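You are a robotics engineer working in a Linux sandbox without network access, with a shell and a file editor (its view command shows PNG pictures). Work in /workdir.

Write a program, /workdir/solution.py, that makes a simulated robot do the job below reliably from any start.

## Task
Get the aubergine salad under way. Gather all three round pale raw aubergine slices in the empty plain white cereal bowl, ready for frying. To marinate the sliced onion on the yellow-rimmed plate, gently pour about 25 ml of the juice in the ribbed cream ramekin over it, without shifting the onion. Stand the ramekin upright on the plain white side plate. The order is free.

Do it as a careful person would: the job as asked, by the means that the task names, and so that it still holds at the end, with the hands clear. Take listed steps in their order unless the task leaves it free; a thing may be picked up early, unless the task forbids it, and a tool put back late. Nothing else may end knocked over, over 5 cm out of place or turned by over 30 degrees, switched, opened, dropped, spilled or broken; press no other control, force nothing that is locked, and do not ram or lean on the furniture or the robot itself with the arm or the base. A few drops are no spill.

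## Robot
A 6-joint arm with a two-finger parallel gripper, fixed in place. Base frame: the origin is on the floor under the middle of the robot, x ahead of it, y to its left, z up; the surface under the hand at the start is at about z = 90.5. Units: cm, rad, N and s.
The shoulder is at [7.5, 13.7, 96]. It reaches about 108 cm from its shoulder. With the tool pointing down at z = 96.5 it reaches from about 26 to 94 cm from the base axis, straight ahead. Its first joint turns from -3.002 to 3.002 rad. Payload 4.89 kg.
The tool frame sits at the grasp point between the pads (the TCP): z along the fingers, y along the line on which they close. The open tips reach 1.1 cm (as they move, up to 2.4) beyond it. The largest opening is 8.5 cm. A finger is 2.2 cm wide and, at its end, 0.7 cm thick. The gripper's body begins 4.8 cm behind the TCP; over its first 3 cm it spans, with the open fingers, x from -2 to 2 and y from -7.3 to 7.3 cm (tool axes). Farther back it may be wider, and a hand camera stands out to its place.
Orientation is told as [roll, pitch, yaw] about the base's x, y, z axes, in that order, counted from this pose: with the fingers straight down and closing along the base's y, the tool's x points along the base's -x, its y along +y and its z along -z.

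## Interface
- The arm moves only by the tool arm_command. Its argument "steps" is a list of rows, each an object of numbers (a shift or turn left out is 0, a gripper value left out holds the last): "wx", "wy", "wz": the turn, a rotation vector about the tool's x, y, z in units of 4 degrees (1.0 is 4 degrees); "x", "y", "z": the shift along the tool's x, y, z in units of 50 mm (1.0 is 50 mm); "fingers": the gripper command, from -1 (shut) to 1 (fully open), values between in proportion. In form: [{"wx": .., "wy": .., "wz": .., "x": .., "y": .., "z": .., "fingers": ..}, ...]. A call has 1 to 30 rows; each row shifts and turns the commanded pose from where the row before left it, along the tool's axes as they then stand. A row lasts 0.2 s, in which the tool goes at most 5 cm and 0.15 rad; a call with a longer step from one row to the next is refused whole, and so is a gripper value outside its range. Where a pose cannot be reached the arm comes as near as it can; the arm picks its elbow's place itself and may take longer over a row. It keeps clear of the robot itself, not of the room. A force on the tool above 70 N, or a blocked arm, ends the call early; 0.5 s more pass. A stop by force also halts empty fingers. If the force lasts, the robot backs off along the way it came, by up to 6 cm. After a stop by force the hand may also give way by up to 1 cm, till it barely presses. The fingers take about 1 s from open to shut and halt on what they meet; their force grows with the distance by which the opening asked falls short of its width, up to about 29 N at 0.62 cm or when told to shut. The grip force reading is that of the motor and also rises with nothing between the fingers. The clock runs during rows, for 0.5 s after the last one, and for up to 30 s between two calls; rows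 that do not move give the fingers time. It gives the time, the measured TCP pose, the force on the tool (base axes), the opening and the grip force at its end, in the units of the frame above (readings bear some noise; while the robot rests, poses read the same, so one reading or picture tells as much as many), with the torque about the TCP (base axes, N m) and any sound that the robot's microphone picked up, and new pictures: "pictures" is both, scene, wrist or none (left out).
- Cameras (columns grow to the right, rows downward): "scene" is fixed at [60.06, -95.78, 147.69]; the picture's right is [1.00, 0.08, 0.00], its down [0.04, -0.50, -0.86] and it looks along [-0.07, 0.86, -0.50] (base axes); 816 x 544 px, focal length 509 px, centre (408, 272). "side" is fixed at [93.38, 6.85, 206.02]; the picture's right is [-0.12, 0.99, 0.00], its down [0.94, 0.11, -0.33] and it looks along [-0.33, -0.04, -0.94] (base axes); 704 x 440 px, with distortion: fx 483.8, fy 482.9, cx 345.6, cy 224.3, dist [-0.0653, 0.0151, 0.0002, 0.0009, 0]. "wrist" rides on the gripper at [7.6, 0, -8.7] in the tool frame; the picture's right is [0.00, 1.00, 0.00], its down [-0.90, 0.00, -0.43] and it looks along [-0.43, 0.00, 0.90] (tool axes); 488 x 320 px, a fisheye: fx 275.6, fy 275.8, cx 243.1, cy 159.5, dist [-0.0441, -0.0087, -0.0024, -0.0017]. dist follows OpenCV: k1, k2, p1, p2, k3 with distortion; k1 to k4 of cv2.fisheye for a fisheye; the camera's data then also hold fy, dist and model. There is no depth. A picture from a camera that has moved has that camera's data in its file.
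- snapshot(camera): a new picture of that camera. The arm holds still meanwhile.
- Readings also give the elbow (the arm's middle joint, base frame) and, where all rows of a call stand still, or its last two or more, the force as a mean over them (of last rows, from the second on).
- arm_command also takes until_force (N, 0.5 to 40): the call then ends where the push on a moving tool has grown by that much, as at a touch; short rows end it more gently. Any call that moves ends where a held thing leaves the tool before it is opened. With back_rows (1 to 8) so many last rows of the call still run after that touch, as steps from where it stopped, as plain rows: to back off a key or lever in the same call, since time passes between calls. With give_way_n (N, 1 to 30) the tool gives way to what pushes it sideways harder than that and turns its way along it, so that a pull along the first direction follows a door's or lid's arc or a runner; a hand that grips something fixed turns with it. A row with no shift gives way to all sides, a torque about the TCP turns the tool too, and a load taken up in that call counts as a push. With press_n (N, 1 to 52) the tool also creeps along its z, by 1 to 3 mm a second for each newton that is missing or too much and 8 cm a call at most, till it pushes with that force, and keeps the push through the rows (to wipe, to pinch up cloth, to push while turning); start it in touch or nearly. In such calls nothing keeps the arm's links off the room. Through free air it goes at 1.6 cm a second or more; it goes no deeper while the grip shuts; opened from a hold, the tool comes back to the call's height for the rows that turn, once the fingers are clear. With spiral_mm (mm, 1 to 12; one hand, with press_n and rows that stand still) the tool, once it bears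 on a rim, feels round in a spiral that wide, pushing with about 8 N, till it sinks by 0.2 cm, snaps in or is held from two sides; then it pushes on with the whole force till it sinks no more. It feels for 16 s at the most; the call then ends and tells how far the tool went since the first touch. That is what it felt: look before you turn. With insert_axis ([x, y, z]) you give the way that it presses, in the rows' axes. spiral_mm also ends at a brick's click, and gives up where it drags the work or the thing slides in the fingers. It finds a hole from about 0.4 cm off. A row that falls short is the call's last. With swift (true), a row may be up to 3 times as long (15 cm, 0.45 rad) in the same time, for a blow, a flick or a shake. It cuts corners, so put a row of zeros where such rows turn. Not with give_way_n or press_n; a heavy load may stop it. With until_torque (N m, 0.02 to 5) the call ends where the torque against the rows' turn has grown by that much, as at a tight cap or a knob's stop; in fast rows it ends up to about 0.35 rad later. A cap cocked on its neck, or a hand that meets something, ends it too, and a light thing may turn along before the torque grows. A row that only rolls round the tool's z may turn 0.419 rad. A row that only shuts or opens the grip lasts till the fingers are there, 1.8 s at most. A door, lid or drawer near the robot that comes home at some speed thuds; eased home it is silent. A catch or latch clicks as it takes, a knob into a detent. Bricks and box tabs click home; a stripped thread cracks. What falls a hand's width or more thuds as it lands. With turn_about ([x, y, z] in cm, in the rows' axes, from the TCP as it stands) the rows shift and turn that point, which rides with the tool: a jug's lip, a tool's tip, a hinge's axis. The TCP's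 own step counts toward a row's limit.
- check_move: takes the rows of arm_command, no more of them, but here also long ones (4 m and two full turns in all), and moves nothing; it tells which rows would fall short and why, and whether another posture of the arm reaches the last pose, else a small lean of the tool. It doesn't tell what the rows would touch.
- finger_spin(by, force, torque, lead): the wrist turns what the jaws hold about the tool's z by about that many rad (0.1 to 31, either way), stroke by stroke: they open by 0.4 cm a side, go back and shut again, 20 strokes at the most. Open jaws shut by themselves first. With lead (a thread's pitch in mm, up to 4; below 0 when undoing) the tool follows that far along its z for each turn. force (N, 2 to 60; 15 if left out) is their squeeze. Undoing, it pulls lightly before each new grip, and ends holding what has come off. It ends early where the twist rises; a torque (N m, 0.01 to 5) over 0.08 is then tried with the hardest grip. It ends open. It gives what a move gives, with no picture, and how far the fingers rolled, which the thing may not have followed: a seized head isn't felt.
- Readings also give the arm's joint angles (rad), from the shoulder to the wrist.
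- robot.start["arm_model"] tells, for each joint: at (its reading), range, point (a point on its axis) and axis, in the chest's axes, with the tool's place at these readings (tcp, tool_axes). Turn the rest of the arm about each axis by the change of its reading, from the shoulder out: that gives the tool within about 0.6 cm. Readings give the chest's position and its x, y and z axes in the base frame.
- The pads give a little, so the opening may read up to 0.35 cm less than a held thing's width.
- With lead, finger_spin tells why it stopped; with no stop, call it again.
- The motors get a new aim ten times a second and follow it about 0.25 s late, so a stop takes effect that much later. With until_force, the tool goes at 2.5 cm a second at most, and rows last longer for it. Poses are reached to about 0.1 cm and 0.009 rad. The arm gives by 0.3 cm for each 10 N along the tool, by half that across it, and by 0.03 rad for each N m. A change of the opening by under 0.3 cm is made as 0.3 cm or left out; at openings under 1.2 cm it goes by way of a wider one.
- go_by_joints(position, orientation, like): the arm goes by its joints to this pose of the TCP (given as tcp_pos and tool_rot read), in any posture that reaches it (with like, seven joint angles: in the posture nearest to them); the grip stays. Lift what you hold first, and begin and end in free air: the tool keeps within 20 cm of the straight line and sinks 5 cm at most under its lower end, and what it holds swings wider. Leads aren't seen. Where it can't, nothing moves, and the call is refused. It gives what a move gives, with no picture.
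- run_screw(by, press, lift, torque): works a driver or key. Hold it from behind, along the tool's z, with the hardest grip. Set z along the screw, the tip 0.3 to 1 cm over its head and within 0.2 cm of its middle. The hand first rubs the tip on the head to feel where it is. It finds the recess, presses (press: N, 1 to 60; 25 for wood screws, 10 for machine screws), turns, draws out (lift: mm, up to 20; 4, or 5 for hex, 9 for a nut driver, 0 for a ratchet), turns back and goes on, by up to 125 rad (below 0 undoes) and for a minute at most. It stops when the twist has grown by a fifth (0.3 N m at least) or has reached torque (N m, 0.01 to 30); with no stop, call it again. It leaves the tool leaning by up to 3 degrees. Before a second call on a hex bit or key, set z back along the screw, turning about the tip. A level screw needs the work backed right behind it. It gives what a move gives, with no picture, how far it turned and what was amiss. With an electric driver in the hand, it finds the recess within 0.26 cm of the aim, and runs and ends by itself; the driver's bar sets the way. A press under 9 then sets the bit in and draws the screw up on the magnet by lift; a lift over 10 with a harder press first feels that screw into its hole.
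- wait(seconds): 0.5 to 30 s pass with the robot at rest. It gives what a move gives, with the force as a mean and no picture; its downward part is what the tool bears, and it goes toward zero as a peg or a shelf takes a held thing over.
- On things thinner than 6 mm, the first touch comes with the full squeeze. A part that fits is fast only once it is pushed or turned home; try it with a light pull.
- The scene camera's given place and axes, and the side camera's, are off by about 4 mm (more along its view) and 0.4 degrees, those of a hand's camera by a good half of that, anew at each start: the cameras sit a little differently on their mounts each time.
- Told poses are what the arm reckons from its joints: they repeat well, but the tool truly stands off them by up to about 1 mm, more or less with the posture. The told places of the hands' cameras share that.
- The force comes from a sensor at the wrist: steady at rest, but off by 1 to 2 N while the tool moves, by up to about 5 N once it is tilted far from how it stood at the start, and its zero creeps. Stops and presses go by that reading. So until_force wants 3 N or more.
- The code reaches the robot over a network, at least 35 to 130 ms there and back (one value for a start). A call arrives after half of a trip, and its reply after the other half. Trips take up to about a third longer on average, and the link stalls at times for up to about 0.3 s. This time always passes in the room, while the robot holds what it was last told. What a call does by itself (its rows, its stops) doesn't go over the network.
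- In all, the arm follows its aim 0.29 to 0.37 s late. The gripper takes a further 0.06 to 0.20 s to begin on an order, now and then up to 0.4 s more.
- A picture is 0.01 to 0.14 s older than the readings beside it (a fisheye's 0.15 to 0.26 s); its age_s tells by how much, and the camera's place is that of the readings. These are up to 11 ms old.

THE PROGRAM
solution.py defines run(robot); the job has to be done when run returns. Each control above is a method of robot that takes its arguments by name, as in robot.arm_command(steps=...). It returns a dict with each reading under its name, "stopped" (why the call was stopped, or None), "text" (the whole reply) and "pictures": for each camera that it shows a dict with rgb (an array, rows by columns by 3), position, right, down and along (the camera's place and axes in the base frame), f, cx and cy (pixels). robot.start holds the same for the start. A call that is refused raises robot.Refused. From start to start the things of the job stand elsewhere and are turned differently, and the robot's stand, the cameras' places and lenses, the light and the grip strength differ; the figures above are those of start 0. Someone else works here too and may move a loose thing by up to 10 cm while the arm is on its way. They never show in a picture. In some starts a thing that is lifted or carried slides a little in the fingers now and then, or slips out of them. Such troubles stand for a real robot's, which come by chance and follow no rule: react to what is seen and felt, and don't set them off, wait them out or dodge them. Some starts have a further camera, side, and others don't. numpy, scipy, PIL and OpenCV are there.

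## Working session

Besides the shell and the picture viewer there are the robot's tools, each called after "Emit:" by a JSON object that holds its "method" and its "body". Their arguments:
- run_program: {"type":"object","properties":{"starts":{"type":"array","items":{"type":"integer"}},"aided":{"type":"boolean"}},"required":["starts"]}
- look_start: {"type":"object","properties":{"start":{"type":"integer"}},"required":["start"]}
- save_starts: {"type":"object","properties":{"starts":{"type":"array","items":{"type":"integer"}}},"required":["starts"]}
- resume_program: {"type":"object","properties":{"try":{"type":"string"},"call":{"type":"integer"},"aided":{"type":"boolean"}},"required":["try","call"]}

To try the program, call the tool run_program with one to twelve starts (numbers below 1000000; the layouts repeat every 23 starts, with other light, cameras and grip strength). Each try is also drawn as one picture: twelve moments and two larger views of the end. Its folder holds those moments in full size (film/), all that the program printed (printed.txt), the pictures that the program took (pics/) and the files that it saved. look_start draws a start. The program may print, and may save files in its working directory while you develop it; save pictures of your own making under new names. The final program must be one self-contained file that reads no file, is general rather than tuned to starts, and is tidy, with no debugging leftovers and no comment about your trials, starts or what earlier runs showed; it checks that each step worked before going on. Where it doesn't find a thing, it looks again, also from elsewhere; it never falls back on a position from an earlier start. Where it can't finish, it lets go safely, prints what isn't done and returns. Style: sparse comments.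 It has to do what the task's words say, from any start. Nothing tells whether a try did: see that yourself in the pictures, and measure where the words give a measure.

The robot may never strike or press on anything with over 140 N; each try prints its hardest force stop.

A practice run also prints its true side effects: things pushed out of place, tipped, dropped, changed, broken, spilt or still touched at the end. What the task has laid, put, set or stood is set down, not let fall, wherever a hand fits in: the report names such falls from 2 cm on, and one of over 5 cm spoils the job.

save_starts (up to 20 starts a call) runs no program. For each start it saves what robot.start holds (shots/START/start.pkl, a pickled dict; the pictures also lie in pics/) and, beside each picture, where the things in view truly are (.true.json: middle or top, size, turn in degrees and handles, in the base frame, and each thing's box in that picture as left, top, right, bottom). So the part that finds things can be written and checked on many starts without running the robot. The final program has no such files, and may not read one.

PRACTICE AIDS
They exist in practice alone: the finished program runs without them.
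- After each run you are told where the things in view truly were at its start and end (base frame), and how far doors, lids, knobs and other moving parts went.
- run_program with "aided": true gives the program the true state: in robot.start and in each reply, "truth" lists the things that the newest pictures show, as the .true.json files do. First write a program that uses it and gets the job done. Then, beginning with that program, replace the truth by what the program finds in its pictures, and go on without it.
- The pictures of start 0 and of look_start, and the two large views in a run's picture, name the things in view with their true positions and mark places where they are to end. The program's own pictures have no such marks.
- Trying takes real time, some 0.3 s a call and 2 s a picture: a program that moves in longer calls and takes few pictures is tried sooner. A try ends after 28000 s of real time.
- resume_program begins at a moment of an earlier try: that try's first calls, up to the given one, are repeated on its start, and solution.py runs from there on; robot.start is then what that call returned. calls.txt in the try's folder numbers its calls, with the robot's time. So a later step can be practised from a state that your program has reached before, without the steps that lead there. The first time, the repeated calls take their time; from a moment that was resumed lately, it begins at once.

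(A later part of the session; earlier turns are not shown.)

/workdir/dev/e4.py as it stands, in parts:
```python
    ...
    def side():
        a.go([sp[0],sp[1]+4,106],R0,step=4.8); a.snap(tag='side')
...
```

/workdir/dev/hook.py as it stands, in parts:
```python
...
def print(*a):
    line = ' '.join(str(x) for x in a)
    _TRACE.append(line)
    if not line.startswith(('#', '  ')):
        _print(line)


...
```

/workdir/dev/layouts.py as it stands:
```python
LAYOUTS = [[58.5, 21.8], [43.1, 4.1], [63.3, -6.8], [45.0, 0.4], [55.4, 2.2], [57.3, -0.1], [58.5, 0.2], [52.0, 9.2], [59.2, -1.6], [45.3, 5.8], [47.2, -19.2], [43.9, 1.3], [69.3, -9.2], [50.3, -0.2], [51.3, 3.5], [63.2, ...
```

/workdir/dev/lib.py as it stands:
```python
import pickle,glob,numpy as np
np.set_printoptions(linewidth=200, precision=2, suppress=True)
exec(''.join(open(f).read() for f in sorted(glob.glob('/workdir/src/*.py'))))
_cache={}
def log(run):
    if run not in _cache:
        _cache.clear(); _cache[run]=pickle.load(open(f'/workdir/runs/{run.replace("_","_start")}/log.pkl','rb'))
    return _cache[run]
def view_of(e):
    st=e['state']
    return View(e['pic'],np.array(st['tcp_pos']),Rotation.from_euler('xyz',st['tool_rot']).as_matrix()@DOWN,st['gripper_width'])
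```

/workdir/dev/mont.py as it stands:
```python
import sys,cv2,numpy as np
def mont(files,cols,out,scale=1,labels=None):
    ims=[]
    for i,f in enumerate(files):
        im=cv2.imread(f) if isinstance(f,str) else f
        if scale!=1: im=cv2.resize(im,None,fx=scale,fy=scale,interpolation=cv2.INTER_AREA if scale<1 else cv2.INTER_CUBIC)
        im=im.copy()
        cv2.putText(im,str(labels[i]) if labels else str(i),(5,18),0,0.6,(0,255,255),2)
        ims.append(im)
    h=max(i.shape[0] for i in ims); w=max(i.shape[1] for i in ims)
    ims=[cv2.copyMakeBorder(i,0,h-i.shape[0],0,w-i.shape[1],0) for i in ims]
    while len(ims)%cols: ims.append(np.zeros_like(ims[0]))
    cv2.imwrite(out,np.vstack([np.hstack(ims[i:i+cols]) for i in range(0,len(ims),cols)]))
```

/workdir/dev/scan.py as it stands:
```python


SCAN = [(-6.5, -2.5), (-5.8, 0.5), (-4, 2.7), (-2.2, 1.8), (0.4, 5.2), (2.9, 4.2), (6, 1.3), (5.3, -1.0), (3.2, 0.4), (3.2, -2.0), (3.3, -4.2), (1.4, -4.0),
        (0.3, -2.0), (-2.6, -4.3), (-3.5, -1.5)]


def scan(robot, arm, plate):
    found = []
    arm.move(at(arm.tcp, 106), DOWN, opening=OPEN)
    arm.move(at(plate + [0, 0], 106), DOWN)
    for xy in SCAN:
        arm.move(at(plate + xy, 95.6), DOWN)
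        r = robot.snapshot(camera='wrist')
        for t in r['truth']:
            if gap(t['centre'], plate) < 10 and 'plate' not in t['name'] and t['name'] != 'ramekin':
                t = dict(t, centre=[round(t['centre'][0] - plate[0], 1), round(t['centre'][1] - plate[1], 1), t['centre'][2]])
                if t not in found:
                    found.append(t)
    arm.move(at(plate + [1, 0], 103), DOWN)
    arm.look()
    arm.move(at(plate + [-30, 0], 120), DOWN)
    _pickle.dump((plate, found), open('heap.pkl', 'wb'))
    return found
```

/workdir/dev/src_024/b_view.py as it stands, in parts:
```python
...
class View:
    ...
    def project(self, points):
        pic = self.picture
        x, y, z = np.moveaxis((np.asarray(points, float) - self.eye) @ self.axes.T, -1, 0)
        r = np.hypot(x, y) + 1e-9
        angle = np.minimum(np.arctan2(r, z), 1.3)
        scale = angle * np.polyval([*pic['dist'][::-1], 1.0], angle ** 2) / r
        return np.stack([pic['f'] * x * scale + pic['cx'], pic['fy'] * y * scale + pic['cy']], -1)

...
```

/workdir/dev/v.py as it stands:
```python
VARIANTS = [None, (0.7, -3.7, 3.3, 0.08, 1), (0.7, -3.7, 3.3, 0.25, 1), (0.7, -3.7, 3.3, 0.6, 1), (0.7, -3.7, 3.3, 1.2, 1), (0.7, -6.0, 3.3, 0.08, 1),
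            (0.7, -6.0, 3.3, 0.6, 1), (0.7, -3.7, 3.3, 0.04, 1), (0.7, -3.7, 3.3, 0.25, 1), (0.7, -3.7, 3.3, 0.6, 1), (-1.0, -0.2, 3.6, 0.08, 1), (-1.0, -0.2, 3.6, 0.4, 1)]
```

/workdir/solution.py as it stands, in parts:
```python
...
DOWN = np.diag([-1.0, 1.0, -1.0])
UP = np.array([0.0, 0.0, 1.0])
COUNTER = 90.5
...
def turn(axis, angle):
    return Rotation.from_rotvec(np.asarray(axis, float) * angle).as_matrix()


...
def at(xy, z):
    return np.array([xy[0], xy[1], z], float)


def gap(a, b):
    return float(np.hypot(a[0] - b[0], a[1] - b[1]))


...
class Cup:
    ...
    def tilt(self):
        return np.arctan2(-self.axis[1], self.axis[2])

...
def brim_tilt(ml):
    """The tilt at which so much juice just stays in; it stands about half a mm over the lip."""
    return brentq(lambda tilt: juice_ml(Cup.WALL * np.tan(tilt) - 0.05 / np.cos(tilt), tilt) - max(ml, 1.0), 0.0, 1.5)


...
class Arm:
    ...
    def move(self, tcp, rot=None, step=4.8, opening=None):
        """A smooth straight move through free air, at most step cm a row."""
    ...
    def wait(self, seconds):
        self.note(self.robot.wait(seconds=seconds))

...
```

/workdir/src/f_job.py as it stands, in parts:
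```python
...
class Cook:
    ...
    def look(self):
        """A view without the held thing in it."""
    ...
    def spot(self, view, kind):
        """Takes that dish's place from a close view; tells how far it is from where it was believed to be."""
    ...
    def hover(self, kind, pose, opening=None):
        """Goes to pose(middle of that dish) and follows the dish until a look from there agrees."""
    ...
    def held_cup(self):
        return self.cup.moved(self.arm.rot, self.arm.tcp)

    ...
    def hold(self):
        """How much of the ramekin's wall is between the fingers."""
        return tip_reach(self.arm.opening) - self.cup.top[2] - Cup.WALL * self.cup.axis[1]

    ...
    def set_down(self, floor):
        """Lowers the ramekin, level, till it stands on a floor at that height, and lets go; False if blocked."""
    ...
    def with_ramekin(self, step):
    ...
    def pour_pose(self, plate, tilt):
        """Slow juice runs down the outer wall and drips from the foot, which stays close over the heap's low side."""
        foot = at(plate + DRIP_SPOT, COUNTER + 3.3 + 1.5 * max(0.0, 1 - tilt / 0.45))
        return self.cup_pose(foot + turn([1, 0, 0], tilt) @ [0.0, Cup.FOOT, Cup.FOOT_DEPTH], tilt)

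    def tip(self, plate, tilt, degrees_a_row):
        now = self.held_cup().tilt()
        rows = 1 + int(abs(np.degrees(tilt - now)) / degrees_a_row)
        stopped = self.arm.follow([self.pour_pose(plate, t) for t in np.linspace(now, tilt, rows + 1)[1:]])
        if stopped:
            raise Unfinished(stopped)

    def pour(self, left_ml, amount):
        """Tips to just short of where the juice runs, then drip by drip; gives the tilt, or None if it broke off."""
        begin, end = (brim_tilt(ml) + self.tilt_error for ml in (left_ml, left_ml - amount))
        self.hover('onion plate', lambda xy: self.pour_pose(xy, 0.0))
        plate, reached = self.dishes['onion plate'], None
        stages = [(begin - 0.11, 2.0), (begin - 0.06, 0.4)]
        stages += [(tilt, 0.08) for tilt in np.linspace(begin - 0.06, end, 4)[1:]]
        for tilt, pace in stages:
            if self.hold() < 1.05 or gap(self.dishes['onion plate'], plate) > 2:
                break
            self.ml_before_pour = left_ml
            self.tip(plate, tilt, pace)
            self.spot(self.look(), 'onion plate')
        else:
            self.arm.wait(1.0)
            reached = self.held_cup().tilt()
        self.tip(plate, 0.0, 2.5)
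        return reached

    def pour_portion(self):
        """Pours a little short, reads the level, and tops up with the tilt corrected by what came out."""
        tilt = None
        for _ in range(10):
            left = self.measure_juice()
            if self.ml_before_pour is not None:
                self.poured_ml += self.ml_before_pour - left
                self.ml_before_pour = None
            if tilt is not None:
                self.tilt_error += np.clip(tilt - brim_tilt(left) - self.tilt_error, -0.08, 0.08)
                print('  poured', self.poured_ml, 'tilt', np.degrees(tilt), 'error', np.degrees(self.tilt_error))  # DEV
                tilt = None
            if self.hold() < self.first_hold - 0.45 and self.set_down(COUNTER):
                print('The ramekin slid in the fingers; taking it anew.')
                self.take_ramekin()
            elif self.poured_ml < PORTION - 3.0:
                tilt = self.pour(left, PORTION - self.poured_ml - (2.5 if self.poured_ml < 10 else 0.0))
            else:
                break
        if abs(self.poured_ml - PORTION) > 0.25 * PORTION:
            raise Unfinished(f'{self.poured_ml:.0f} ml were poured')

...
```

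Emit:
{"method": "run_program", "body": {"starts": [0,3,8,9,2,15], "aided": true}}

```text
start 0: the program ran to its end; ended at 78 s after 41 calls; force stops 0; side effects: spilled 21 ml or g; something was spilt; picture: runs/031_start0/film.png
truly, at the start (base frame, cm): raw aubergine slice middle [46.2, 21.0, 90.8], turned 56.0 degrees; cereal bowl middle [52.8, 42.7, 93.9], turned -66.0 degrees; raw aubergine slice middle [64.9, 11.7, 90.8], turned -143.0 degrees; raw aubergine slice middle [46.7, 6.7, 90.8], turned -112.0 degrees; ramekin middle [58.5, 21.8, 92.8], turned 179.0 degrees; yellow-rimmed plate middle [82.8, 2.8, 91.8], turned -90.0 degrees; side plate middle [54.1, -40.0, 91.5], turned 138.0 degrees
truly, at the end (base frame, cm): raw aubergine slice middle [46.2, 21.0, 90.8], turned 56.0 degrees; cereal bowl middle [52.8, 42.7, 93.9], turned -66.0 degrees; raw aubergine slice middle [64.9, 11.7, 90.8], turned -143.0 degrees; raw aubergine slice middle [46.7, 6.7, 90.8], turned -112.0 degrees; ramekin middle [58.5, 21.8, 92.8], turned 178.0 degrees; yellow-rimmed plate middle [82.8, 2.8, 91.8], turned -90.0 degrees; side plate middle [54.1, -40.0, 91.5], turned 138.0 degrees; fried aubergine strip middle [79.4, 24.8, 93.2], turned -106.0 degrees; fried aubergine slice middle [79.0, 21.6, 92.3], turned -44.0 degrees; fried aubergine slice middle [79.8, 26.5, 93.3], turned -52.0 degrees; fried aubergine strip middle [80.4, 25.4, 93.3], turned -119.0 degrees; fried aubergine slice middle [80.0, 23.7, 93.0], turned 167.0 degrees; fried aubergine slice middle [80.1, 18.9, 92.5], turned -46.0 degrees; fried aubergine slice middle [81.2, 20.5, 93.6], turned 171.0 degrees; fried aubergine slice middle [81.9, 24.2, 93.6], turned -13.0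 degrees; fried aubergine slice middle [81.6, 26.7, 92.1], turned -68.0 degrees
pour spot [ 56.8 -12.2] 17.9
0.3 20.3

start 3: the program ran to its end; ended at 74 s after 41 calls; force stops 0; side effects: spilled 25 ml or g; something was spilt; picture: runs/031_start3/film.png
truly, at the start (base frame, cm): raw aubergine slice middle [39.6, 28.0, 90.8], turned 49.0 degrees; cereal bowl middle [57.9, 41.4, 93.9], turned -72.0 degrees; raw aubergine slice middle [58.1, 4.4, 90.8], turned 160.0 degrees; raw aubergine slice middle [42.8, 16.9, 90.8], turned 163.0 degrees; ramekin middle [45.0, 0.4, 92.8], turned 151.0 degrees; yellow-rimmed plate middle [77.8, 2.8, 91.8], turned -90.0 degrees; side plate middle [49.2, -35.6, 91.5], turned 8.0 degrees
truly, at the end (base frame, cm): raw aubergine slice middle [39.6, 28.0, 90.8], turned 49.0 degrees; cereal bowl middle [57.9, 41.4, 93.9], turned -72.0 degrees; raw aubergine slice middle [58.1, 4.4, 90.8], turned 160.0 degrees; raw aubergine slice middle [42.8, 16.9, 90.8], turned 163.0 degrees; ramekin middle [45.0, 0.5, 92.8], turned 155.0 degrees; yellow-rimmed plate middle [77.8, 2.8, 91.8], turned -90.0 degrees; side plate middle [49.2, -35.6, 91.5], turned 8.0 degrees; onion sliver middle [72.0, 3.0, 91.7], turned 69.0 degrees; onion heart middle [72.2, 0.1, 92.0], turned -48.0 degrees; outer onion layer middle [73.1, 3.9, 92.0], turned 100.0 degrees; inner onion layer middle [72.5, 0.1, 92.0], turned -48.0 degrees; outer onion layer middle [72.9, 5.2, 91.4], turned 145.0 degrees; middle onion layer middle [72.7, 0.1, 91.9], turned -48.0 degrees; outer onion layer middle [73.0, 0.2, 91.9], turned -48.0 degrees; red onion piece middle [74.3, 5.5, 92.1], turned -123.0 degrees; outer onion layer middle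 [74.6, 3.2, 91.5], turned 15.0 degrees
pour spot [ 57.8 -13.2] 14.0
0.3 24.0

start 8: the program ran to its end; ended at 70 s after 40 calls; force stops 0; side effects: spilled 21 ml or g; something was spilt; picture: runs/031_start8/film.png
truly, at the start (base frame, cm): raw aubergine slice middle [49.2, 35.3, 90.8], turned 42.0 degrees; cereal bowl middle [65.9, 43.9, 93.9], turned 47.0 degrees; raw aubergine slice middle [46.1, 0.0, 90.8], turned 142.0 degrees; raw aubergine slice middle [48.3, 11.2, 90.8], turned 17.0 degrees; ramekin middle [59.2, -1.6, 92.8], turned -122.0 degrees; yellow-rimmed plate middle [82.8, 2.8, 91.8], turned -90.0 degrees; side plate middle [56.9, -38.0, 91.5], turned 167.0 degrees
truly, at the end (base frame, cm): raw aubergine slice middle [49.2, 35.3, 90.8], turned 42.0 degrees; cereal bowl middle [65.9, 43.9, 93.9], turned 47.0 degrees; raw aubergine slice middle [46.1, 0.0, 90.8], turned 142.0 degrees; raw aubergine slice middle [48.3, 11.2, 90.8], turned 17.0 degrees; ramekin middle [59.2, -1.7, 92.8], turned -121.0 degrees; yellow-rimmed plate middle [82.8, 2.8, 91.8], turned -90.0 degrees; side plate middle [56.9, -38.0, 91.5], turned 167.0 degrees; green chilli slice middle [75.8, 0.3, 91.7], turned -109.0 degrees; onion sliver middle [77.0, 3.0, 91.7], turned 69.0 degrees; onion heart middle [77.2, 0.1, 92.0], turned -48.0 degrees; outer onion layer middle [77.0, 1.7, 91.5], turned -35.0 degrees; inner onion layer middle [77.5, 0.1, 92.0], turned -48.0 degrees; outer onion layer middle [78.1, 3.9, 92.0], turned 100.0 degrees; middle onion layer middle [77.7, 0.1, 91.9], turned -48.0 degrees; outer onion layer middle [77.9, 5.2, 91.4], turned 145.0 degrees; outer onion layer middle [78.0, 0.2, 91.9], turned -48.0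 degrees
pour spot [60.8 22.8] 14.0
0.6 20.3

start 9: the program ran to its end; ended at 67 s after 39 calls; force stops 0; side effects: spilled 23 ml or g; something was spilt; picture: runs/031_start9/film.png
truly, at the start (base frame, cm): raw aubergine slice middle [40.9, 29.3, 90.8], turned 76.0 degrees; cereal bowl middle [45.2, 45.4, 93.9], turned -8.0 degrees; raw aubergine slice middle [57.3, 18.7, 90.8], turned 101.0 degrees; raw aubergine slice middle [59.7, 39.8, 90.8], turned -63.0 degrees; ramekin middle [45.3, 5.8, 92.8], turned 48.0 degrees; yellow-rimmed plate middle [77.8, 7.8, 91.8], turned -90.0 degrees; side plate middle [50.5, -27.4, 91.5], turned 84.0 degrees
truly, at the end (base frame, cm): raw aubergine slice middle [40.9, 29.3, 90.8], turned 76.0 degrees; cereal bowl middle [45.2, 45.4, 93.9], turned -8.0 degrees; raw aubergine slice middle [57.3, 18.7, 90.8], turned 101.0 degrees; raw aubergine slice middle [59.7, 39.8, 90.8], turned -63.0 degrees; ramekin middle [45.4, 5.7, 92.8], turned 52.0 degrees; yellow-rimmed plate middle [77.8, 7.8, 91.8], turned -90.0 degrees; side plate middle [50.5, -27.4, 91.5], turned 84.0 degrees; onion sliver middle [72.0, 8.0, 91.7], turned 69.0 degrees; onion heart middle [72.2, 5.1, 92.0], turned -48.0 degrees; outer onion layer middle [73.1, 8.9, 92.0], turned 100.0 degrees; outer onion layer middle [72.9, 10.2, 91.4], turned 145.0 degrees; inner onion layer middle [72.5, 5.1, 92.0], turned -48.0 degrees; middle onion layer middle [72.7, 5.1, 91.9], turned -48.0 degrees; outer onion layer middle [73.0, 5.2, 91.9], turned -48.0 degrees; red onion piece middle [74.3, 10.5, 92.1], turned -123.0 degrees; outer onion layer middle [73.6, 2.9, 91.5], turned 126.0 degrees
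pour spot [57.8 -6.2] 12.4
0.6 23.4

start 2: the program ran to its end; ended at 66 s after 39 calls; force stops 0; side effects: spilled 21 ml or g; something was spilt; picture: runs/031_start2/film.png
truly, at the start (base frame, cm): raw aubergine slice middle [47.7, 7.6, 90.8], turned 119.0 degrees; cereal bowl middle [48.1, 57.0, 93.9], turned 175.0 degrees; raw aubergine slice middle [55.8, 11.5, 90.8], turned -129.0 degrees; raw aubergine slice middle [44.9, 32.0, 90.8], turned -30.0 degrees; ramekin middle [63.3, -6.8, 92.8], turned -105.0 degrees; yellow-rimmed plate middle [82.8, 2.8, 91.8], turned -90.0 degrees; side plate middle [53.8, -28.6, 91.5], turned 113.0 degrees; inner onion layer middle [77.5, 0.1, 92.0], turned -48.0 degrees; outer onion layer middle [78.1, 3.9, 92.0], turned 100.0 degrees; outer onion layer middle [77.0, 1.7, 91.5], turned -35.0 degrees; middle onion layer middle [77.7, 0.1, 91.9], turned -48.0 degrees; outer onion layer middle [78.0, 0.2, 91.9], turned -48.0 degrees; outer onion layer middle [78.6, -2.0, 91.5], turned 126.0 degrees; red onion piece middle [79.3, 5.5, 92.1], turned -123.0 degrees; inner onion layer middle [79.9, 6.8, 92.1], turned -47.0 degrees; outer onion layer middle [80.4, -0.7, 92.1], turned 41.0 degrees
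truly, at the end (base frame, cm): raw aubergine slice middle [47.7, 7.6, 90.8], turned 119.0 degrees; cereal bowl middle [48.1, 57.0, 93.9], turned 175.0 degrees; raw aubergine slice middle [55.8, 11.5, 90.8], turned -129.0 degrees; raw aubergine slice middle [44.9, 32.0, 90.8], turned -30.0 degrees; ramekin middle [63.2, -6.8, 92.8], turned -103.0 degrees; yellow-rimmed plate middle [82.8, 2.8, 91.8], turned -90.0 degrees; side plate middle [53.8, -28.6, 91.5], turned 113.0 degrees; inner onion layer middle [77.5, 0.1, 92.0], turned -48.0 degrees; middle onion layer middle [77.7, 0.1, 91.9], turned -48.0 degrees; outer onion layer middle [77.0, 1.7, 91.5], turned -35.0 degrees; outer onion layer middle [78.0, 0.2, 91.9], turned -48.0 degrees; outer onion layer middle [78.6, -2.0, 91.5], turned 126.0 degrees; outer onion layer middle [78.1, 3.9, 92.0], turned 100.0 degrees; onion heart middle [80.5, -1.6, 92.1], turned 41.0 degrees; inner onion layer middle [80.5, -1.3, 92.1], turned 41.0 degrees; middle onion layer middle [80.4, -1.0, 92.1], turned 41.0 degrees
pour spot [62.8 34.8] 15.3
1.2 22.5

start 15: the program ran to its end; ended at 72 s after 40 calls; force stops 0; side effects: spilled 19 ml or g; something was spilt; picture: runs/031_start15/film.png
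truly, at the start (base frame, cm): raw aubergine slice middle [47.5, 31.9, 90.8], turned 135.0 degrees; cereal bowl middle [52.2, 50.7, 93.9], turned -67.0 degrees; raw aubergine slice middle [62.2, 26.3, 90.8], turned 146.0 degrees; raw aubergine slice middle [52.3, 18.8, 90.8], turned 46.0 degrees; ramekin middle [63.2, -7.4, 92.8], turned 93.0 degrees; yellow-rimmed plate middle [82.8, -2.2, 91.8], turned -90.0 degrees; side plate middle [52.9, -28.4, 91.5], turned 155.0 degrees
truly, at the end (base frame, cm): raw aubergine slice middle [47.5, 31.9, 90.8], turned 135.0 degrees; cereal bowl middle [52.2, 50.7, 93.9], turned -67.0 degrees; raw aubergine slice middle [62.2, 26.3, 90.8], turned 146.0 degrees; raw aubergine slice middle [52.3, 18.8, 90.8], turned 46.0 degrees; ramekin middle [63.2, -7.5, 92.8], turned 93.0 degrees; yellow-rimmed plate middle [82.8, -2.2, 91.8], turned -90.0 degrees; side plate middle [52.9, -28.4, 91.5], turned 155.0 degrees; green chilli slice middle [75.8, -4.6, 91.7], turned -109.0 degrees; onion sliver middle [77.0, -2.0, 91.7], turned 69.0 degrees; onion heart middle [77.2, -4.9, 92.0], turned -48.0 degrees; outer onion layer middle [77.0, -3.3, 91.5], turned -35.0 degrees; inner onion layer middle [77.5, -4.9, 92.0], turned -48.0 degrees; outer onion layer middle [78.1, -1.1, 92.0], turned 100.0 degrees; middle onion layer middle [77.7, -4.9, 91.9], turned -48.0 degrees; outer onion layer middle [78.0, -4.8, 91.9], turned -48.0 degrees; outer onion layer middle [78.6, -7.0, 91.5], turned 126.0 degrees
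pour spot [63.8 10.8] 11.4
0.45 17.8
```

```bash
cd /workdir/dev && cat > t17.py <<'EOF'
from lib import *
from mont import mont
import sys,re
x,y=np.meshgrid(np.arange(-10,10,0.065),np.arange(-13,12,0.065),indexing='ij')
ims=[];lab=[];sc=[]
for s in (0,3,15,8,9,2):
    L=log(f'031_{s}')
    t=open(f'../runs/031_start{s}/printed.txt').read()
    free=np.array(re.search(r'pour spot \[(.*?)\]',t).group(1).split(),float)
    foot=free+[0,1.5]
    e=[l for l in L if l['who']=='look>look'][-1]
    v=view_of(e)
    P=np.stack([x+foot[0],y+foot[1],0*x+90.5],-1)
    im=cv2.remap(e['pic']['rgb'][...,::-1].copy(),np.float32(v.project(P)),None,cv2.INTER_CUBIC)
    im=np.clip((im/255.)**0.6*300,0,255).astype(np.uint8)
    cv2.drawMarker(im,(200,154),(0,0,255),0,14,1); cv2.drawMarker(im,(200-48,154),(0,255,255),0,14,1)
    ims.append(im); lab.append(str(s)+' '+t.strip().split('\n')[-1])
mont(ims,3,'/workdir/dev/a.png',1.0,lab)
EOF
python3 t17.py
```

```text
(no output)
```

View /workdir/dev/a.png

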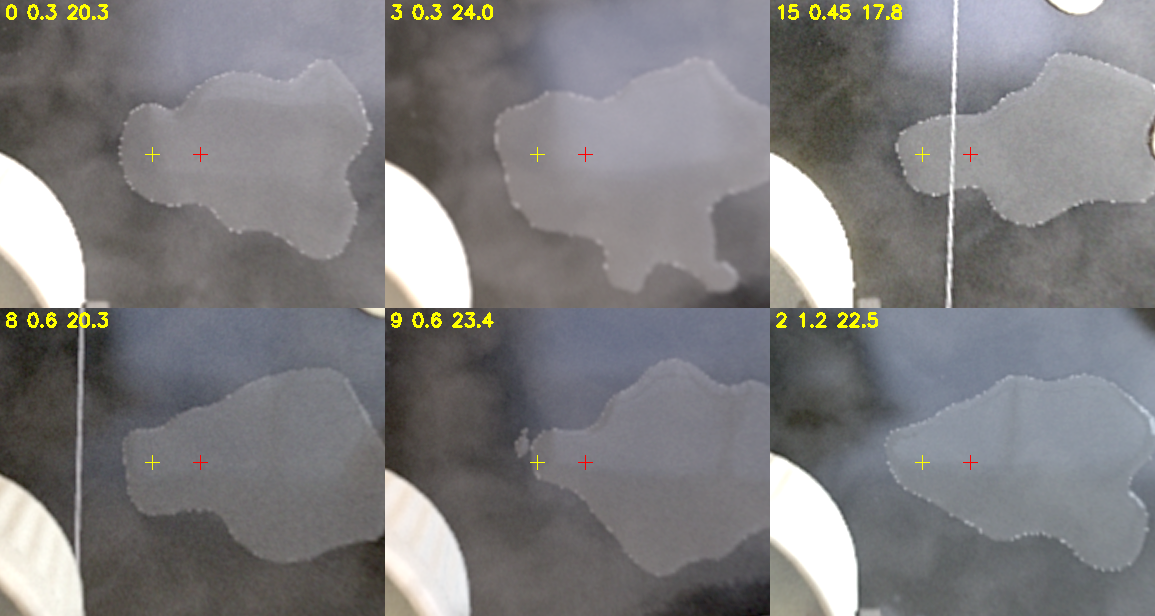

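```bash
cd /workdir && python3 - <<'EOF'
p='src/f_job.py'; s=open(p).read()
a=s.index("    def pour(self, left_ml, amount):"); b=s.index("    def pour_portion(self):")
s=s[:a]+'''    def pour(self, left_ml, amount):
        """One thin, unbroken stream, since a long trickle loosens the heap; gives the tilt, or None if held back."""
        begin, end = (brim_tilt(ml) + self.tilt_error for ml in (left_ml, left_ml - amount))
        self.hover('onion plate', lambda xy: self.pour_pose(xy, 0.0))
        plate, reached = self.dishes['onion plate'], None
        self.ml_before_pour = left_ml
        self.tip(plate, begin - 0.11, 2.0)
        self.spot(self.look(), 'onion plate')
        if self.hold() > 1.05 and gap(self.dishes['onion plate'], plate) < 2:
            self.tip(plate, end, 0.6)
            self.arm.wait(1.0)
            reached = self.held_cup().tilt()
        self.tip(plate, 0.0, 2.5)
        return reached

'''+s[b:]
s=s.replace("(2.5 if self.poured_ml < 10 else 0.0)","(1.0 if self.poured_ml < 10 else 0.0)")
s=s.replace('''"""Slow juice runs down the outer wall and drips from the foot, which stays close over the heap's low side."""''','''"""The juice runs down the outer wall and leaves by the foot, which stays close over the heap's low side."""''')
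open(p,'w').write(s)
p='dev/scan.py'; s=open(p).read()
s=s.replace("(0.3, -2.0), (-2.6, -4.3), (-3.5, -1.5)]","(-2.6, -4.3), (-3.5, -1.5), (1.6, -3.9, 1.0), (0.3, -2.1, 1.0), (3.8, -0.5, 1.0)]")
s=s.replace("arm.move(at(plate + xy, 95.6), DOWN)","arm.move(at(plate + xy[:2], 95.6), turn(UP, xy[2] * 1.3 if len(xy) > 2 else 0) @ DOWN)")
s=s.replace("arm.move(at(plate + [-30, 0], 120), DOWN)","arm.move(at(plate + [-25, -55], 125), turn([0, 1, 0], 0.6) @ DOWN)")
open(p,'w').write(s)
EOF
cat > dev/x12.py <<'EOF'


def _run(robot):
    global DRIP_SPOT
    cook = Cook(robot)
    arm = cook.arm
    for t in robot.start['truth']:
        kind = {'ramekin': 'ramekin', 'yellow-rimmed plate': 'onion plate', 'cereal bowl': 'bowl', 'side plate': 'side plate'}.get(t['name'])
        if kind:
            cook.dishes[kind] = np.array(t['centre'][:2])
    layout = int(np.argmin([gap(cook.dishes['ramekin'], xy) for xy in LAYOUTS]))
    variant = VARIANTS[layout % len(VARIANTS)]
    DRIP_SPOT = np.array(variant)
    plate = cook.dishes['onion plate'].copy()
    cook.with_ramekin(cook.pour_portion)
    cook.set_down(COUNTER)
    scan(robot, arm, plate)
    print(variant, [float(l.split()[1][:4]) for l in _TRACE if l.startswith('  poured')])
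EOF
echo 'VARIANTS = [(0.4, -4.8), (0.4, -4.2), (0.7, -3.7), (0.4, -5.4)]' > dev/v.py
cat src/*.py dev/hook.py dev/layouts.py dev/v.py dev/scan.py dev/x12.py > solution.py
```

```text
(no output)
```

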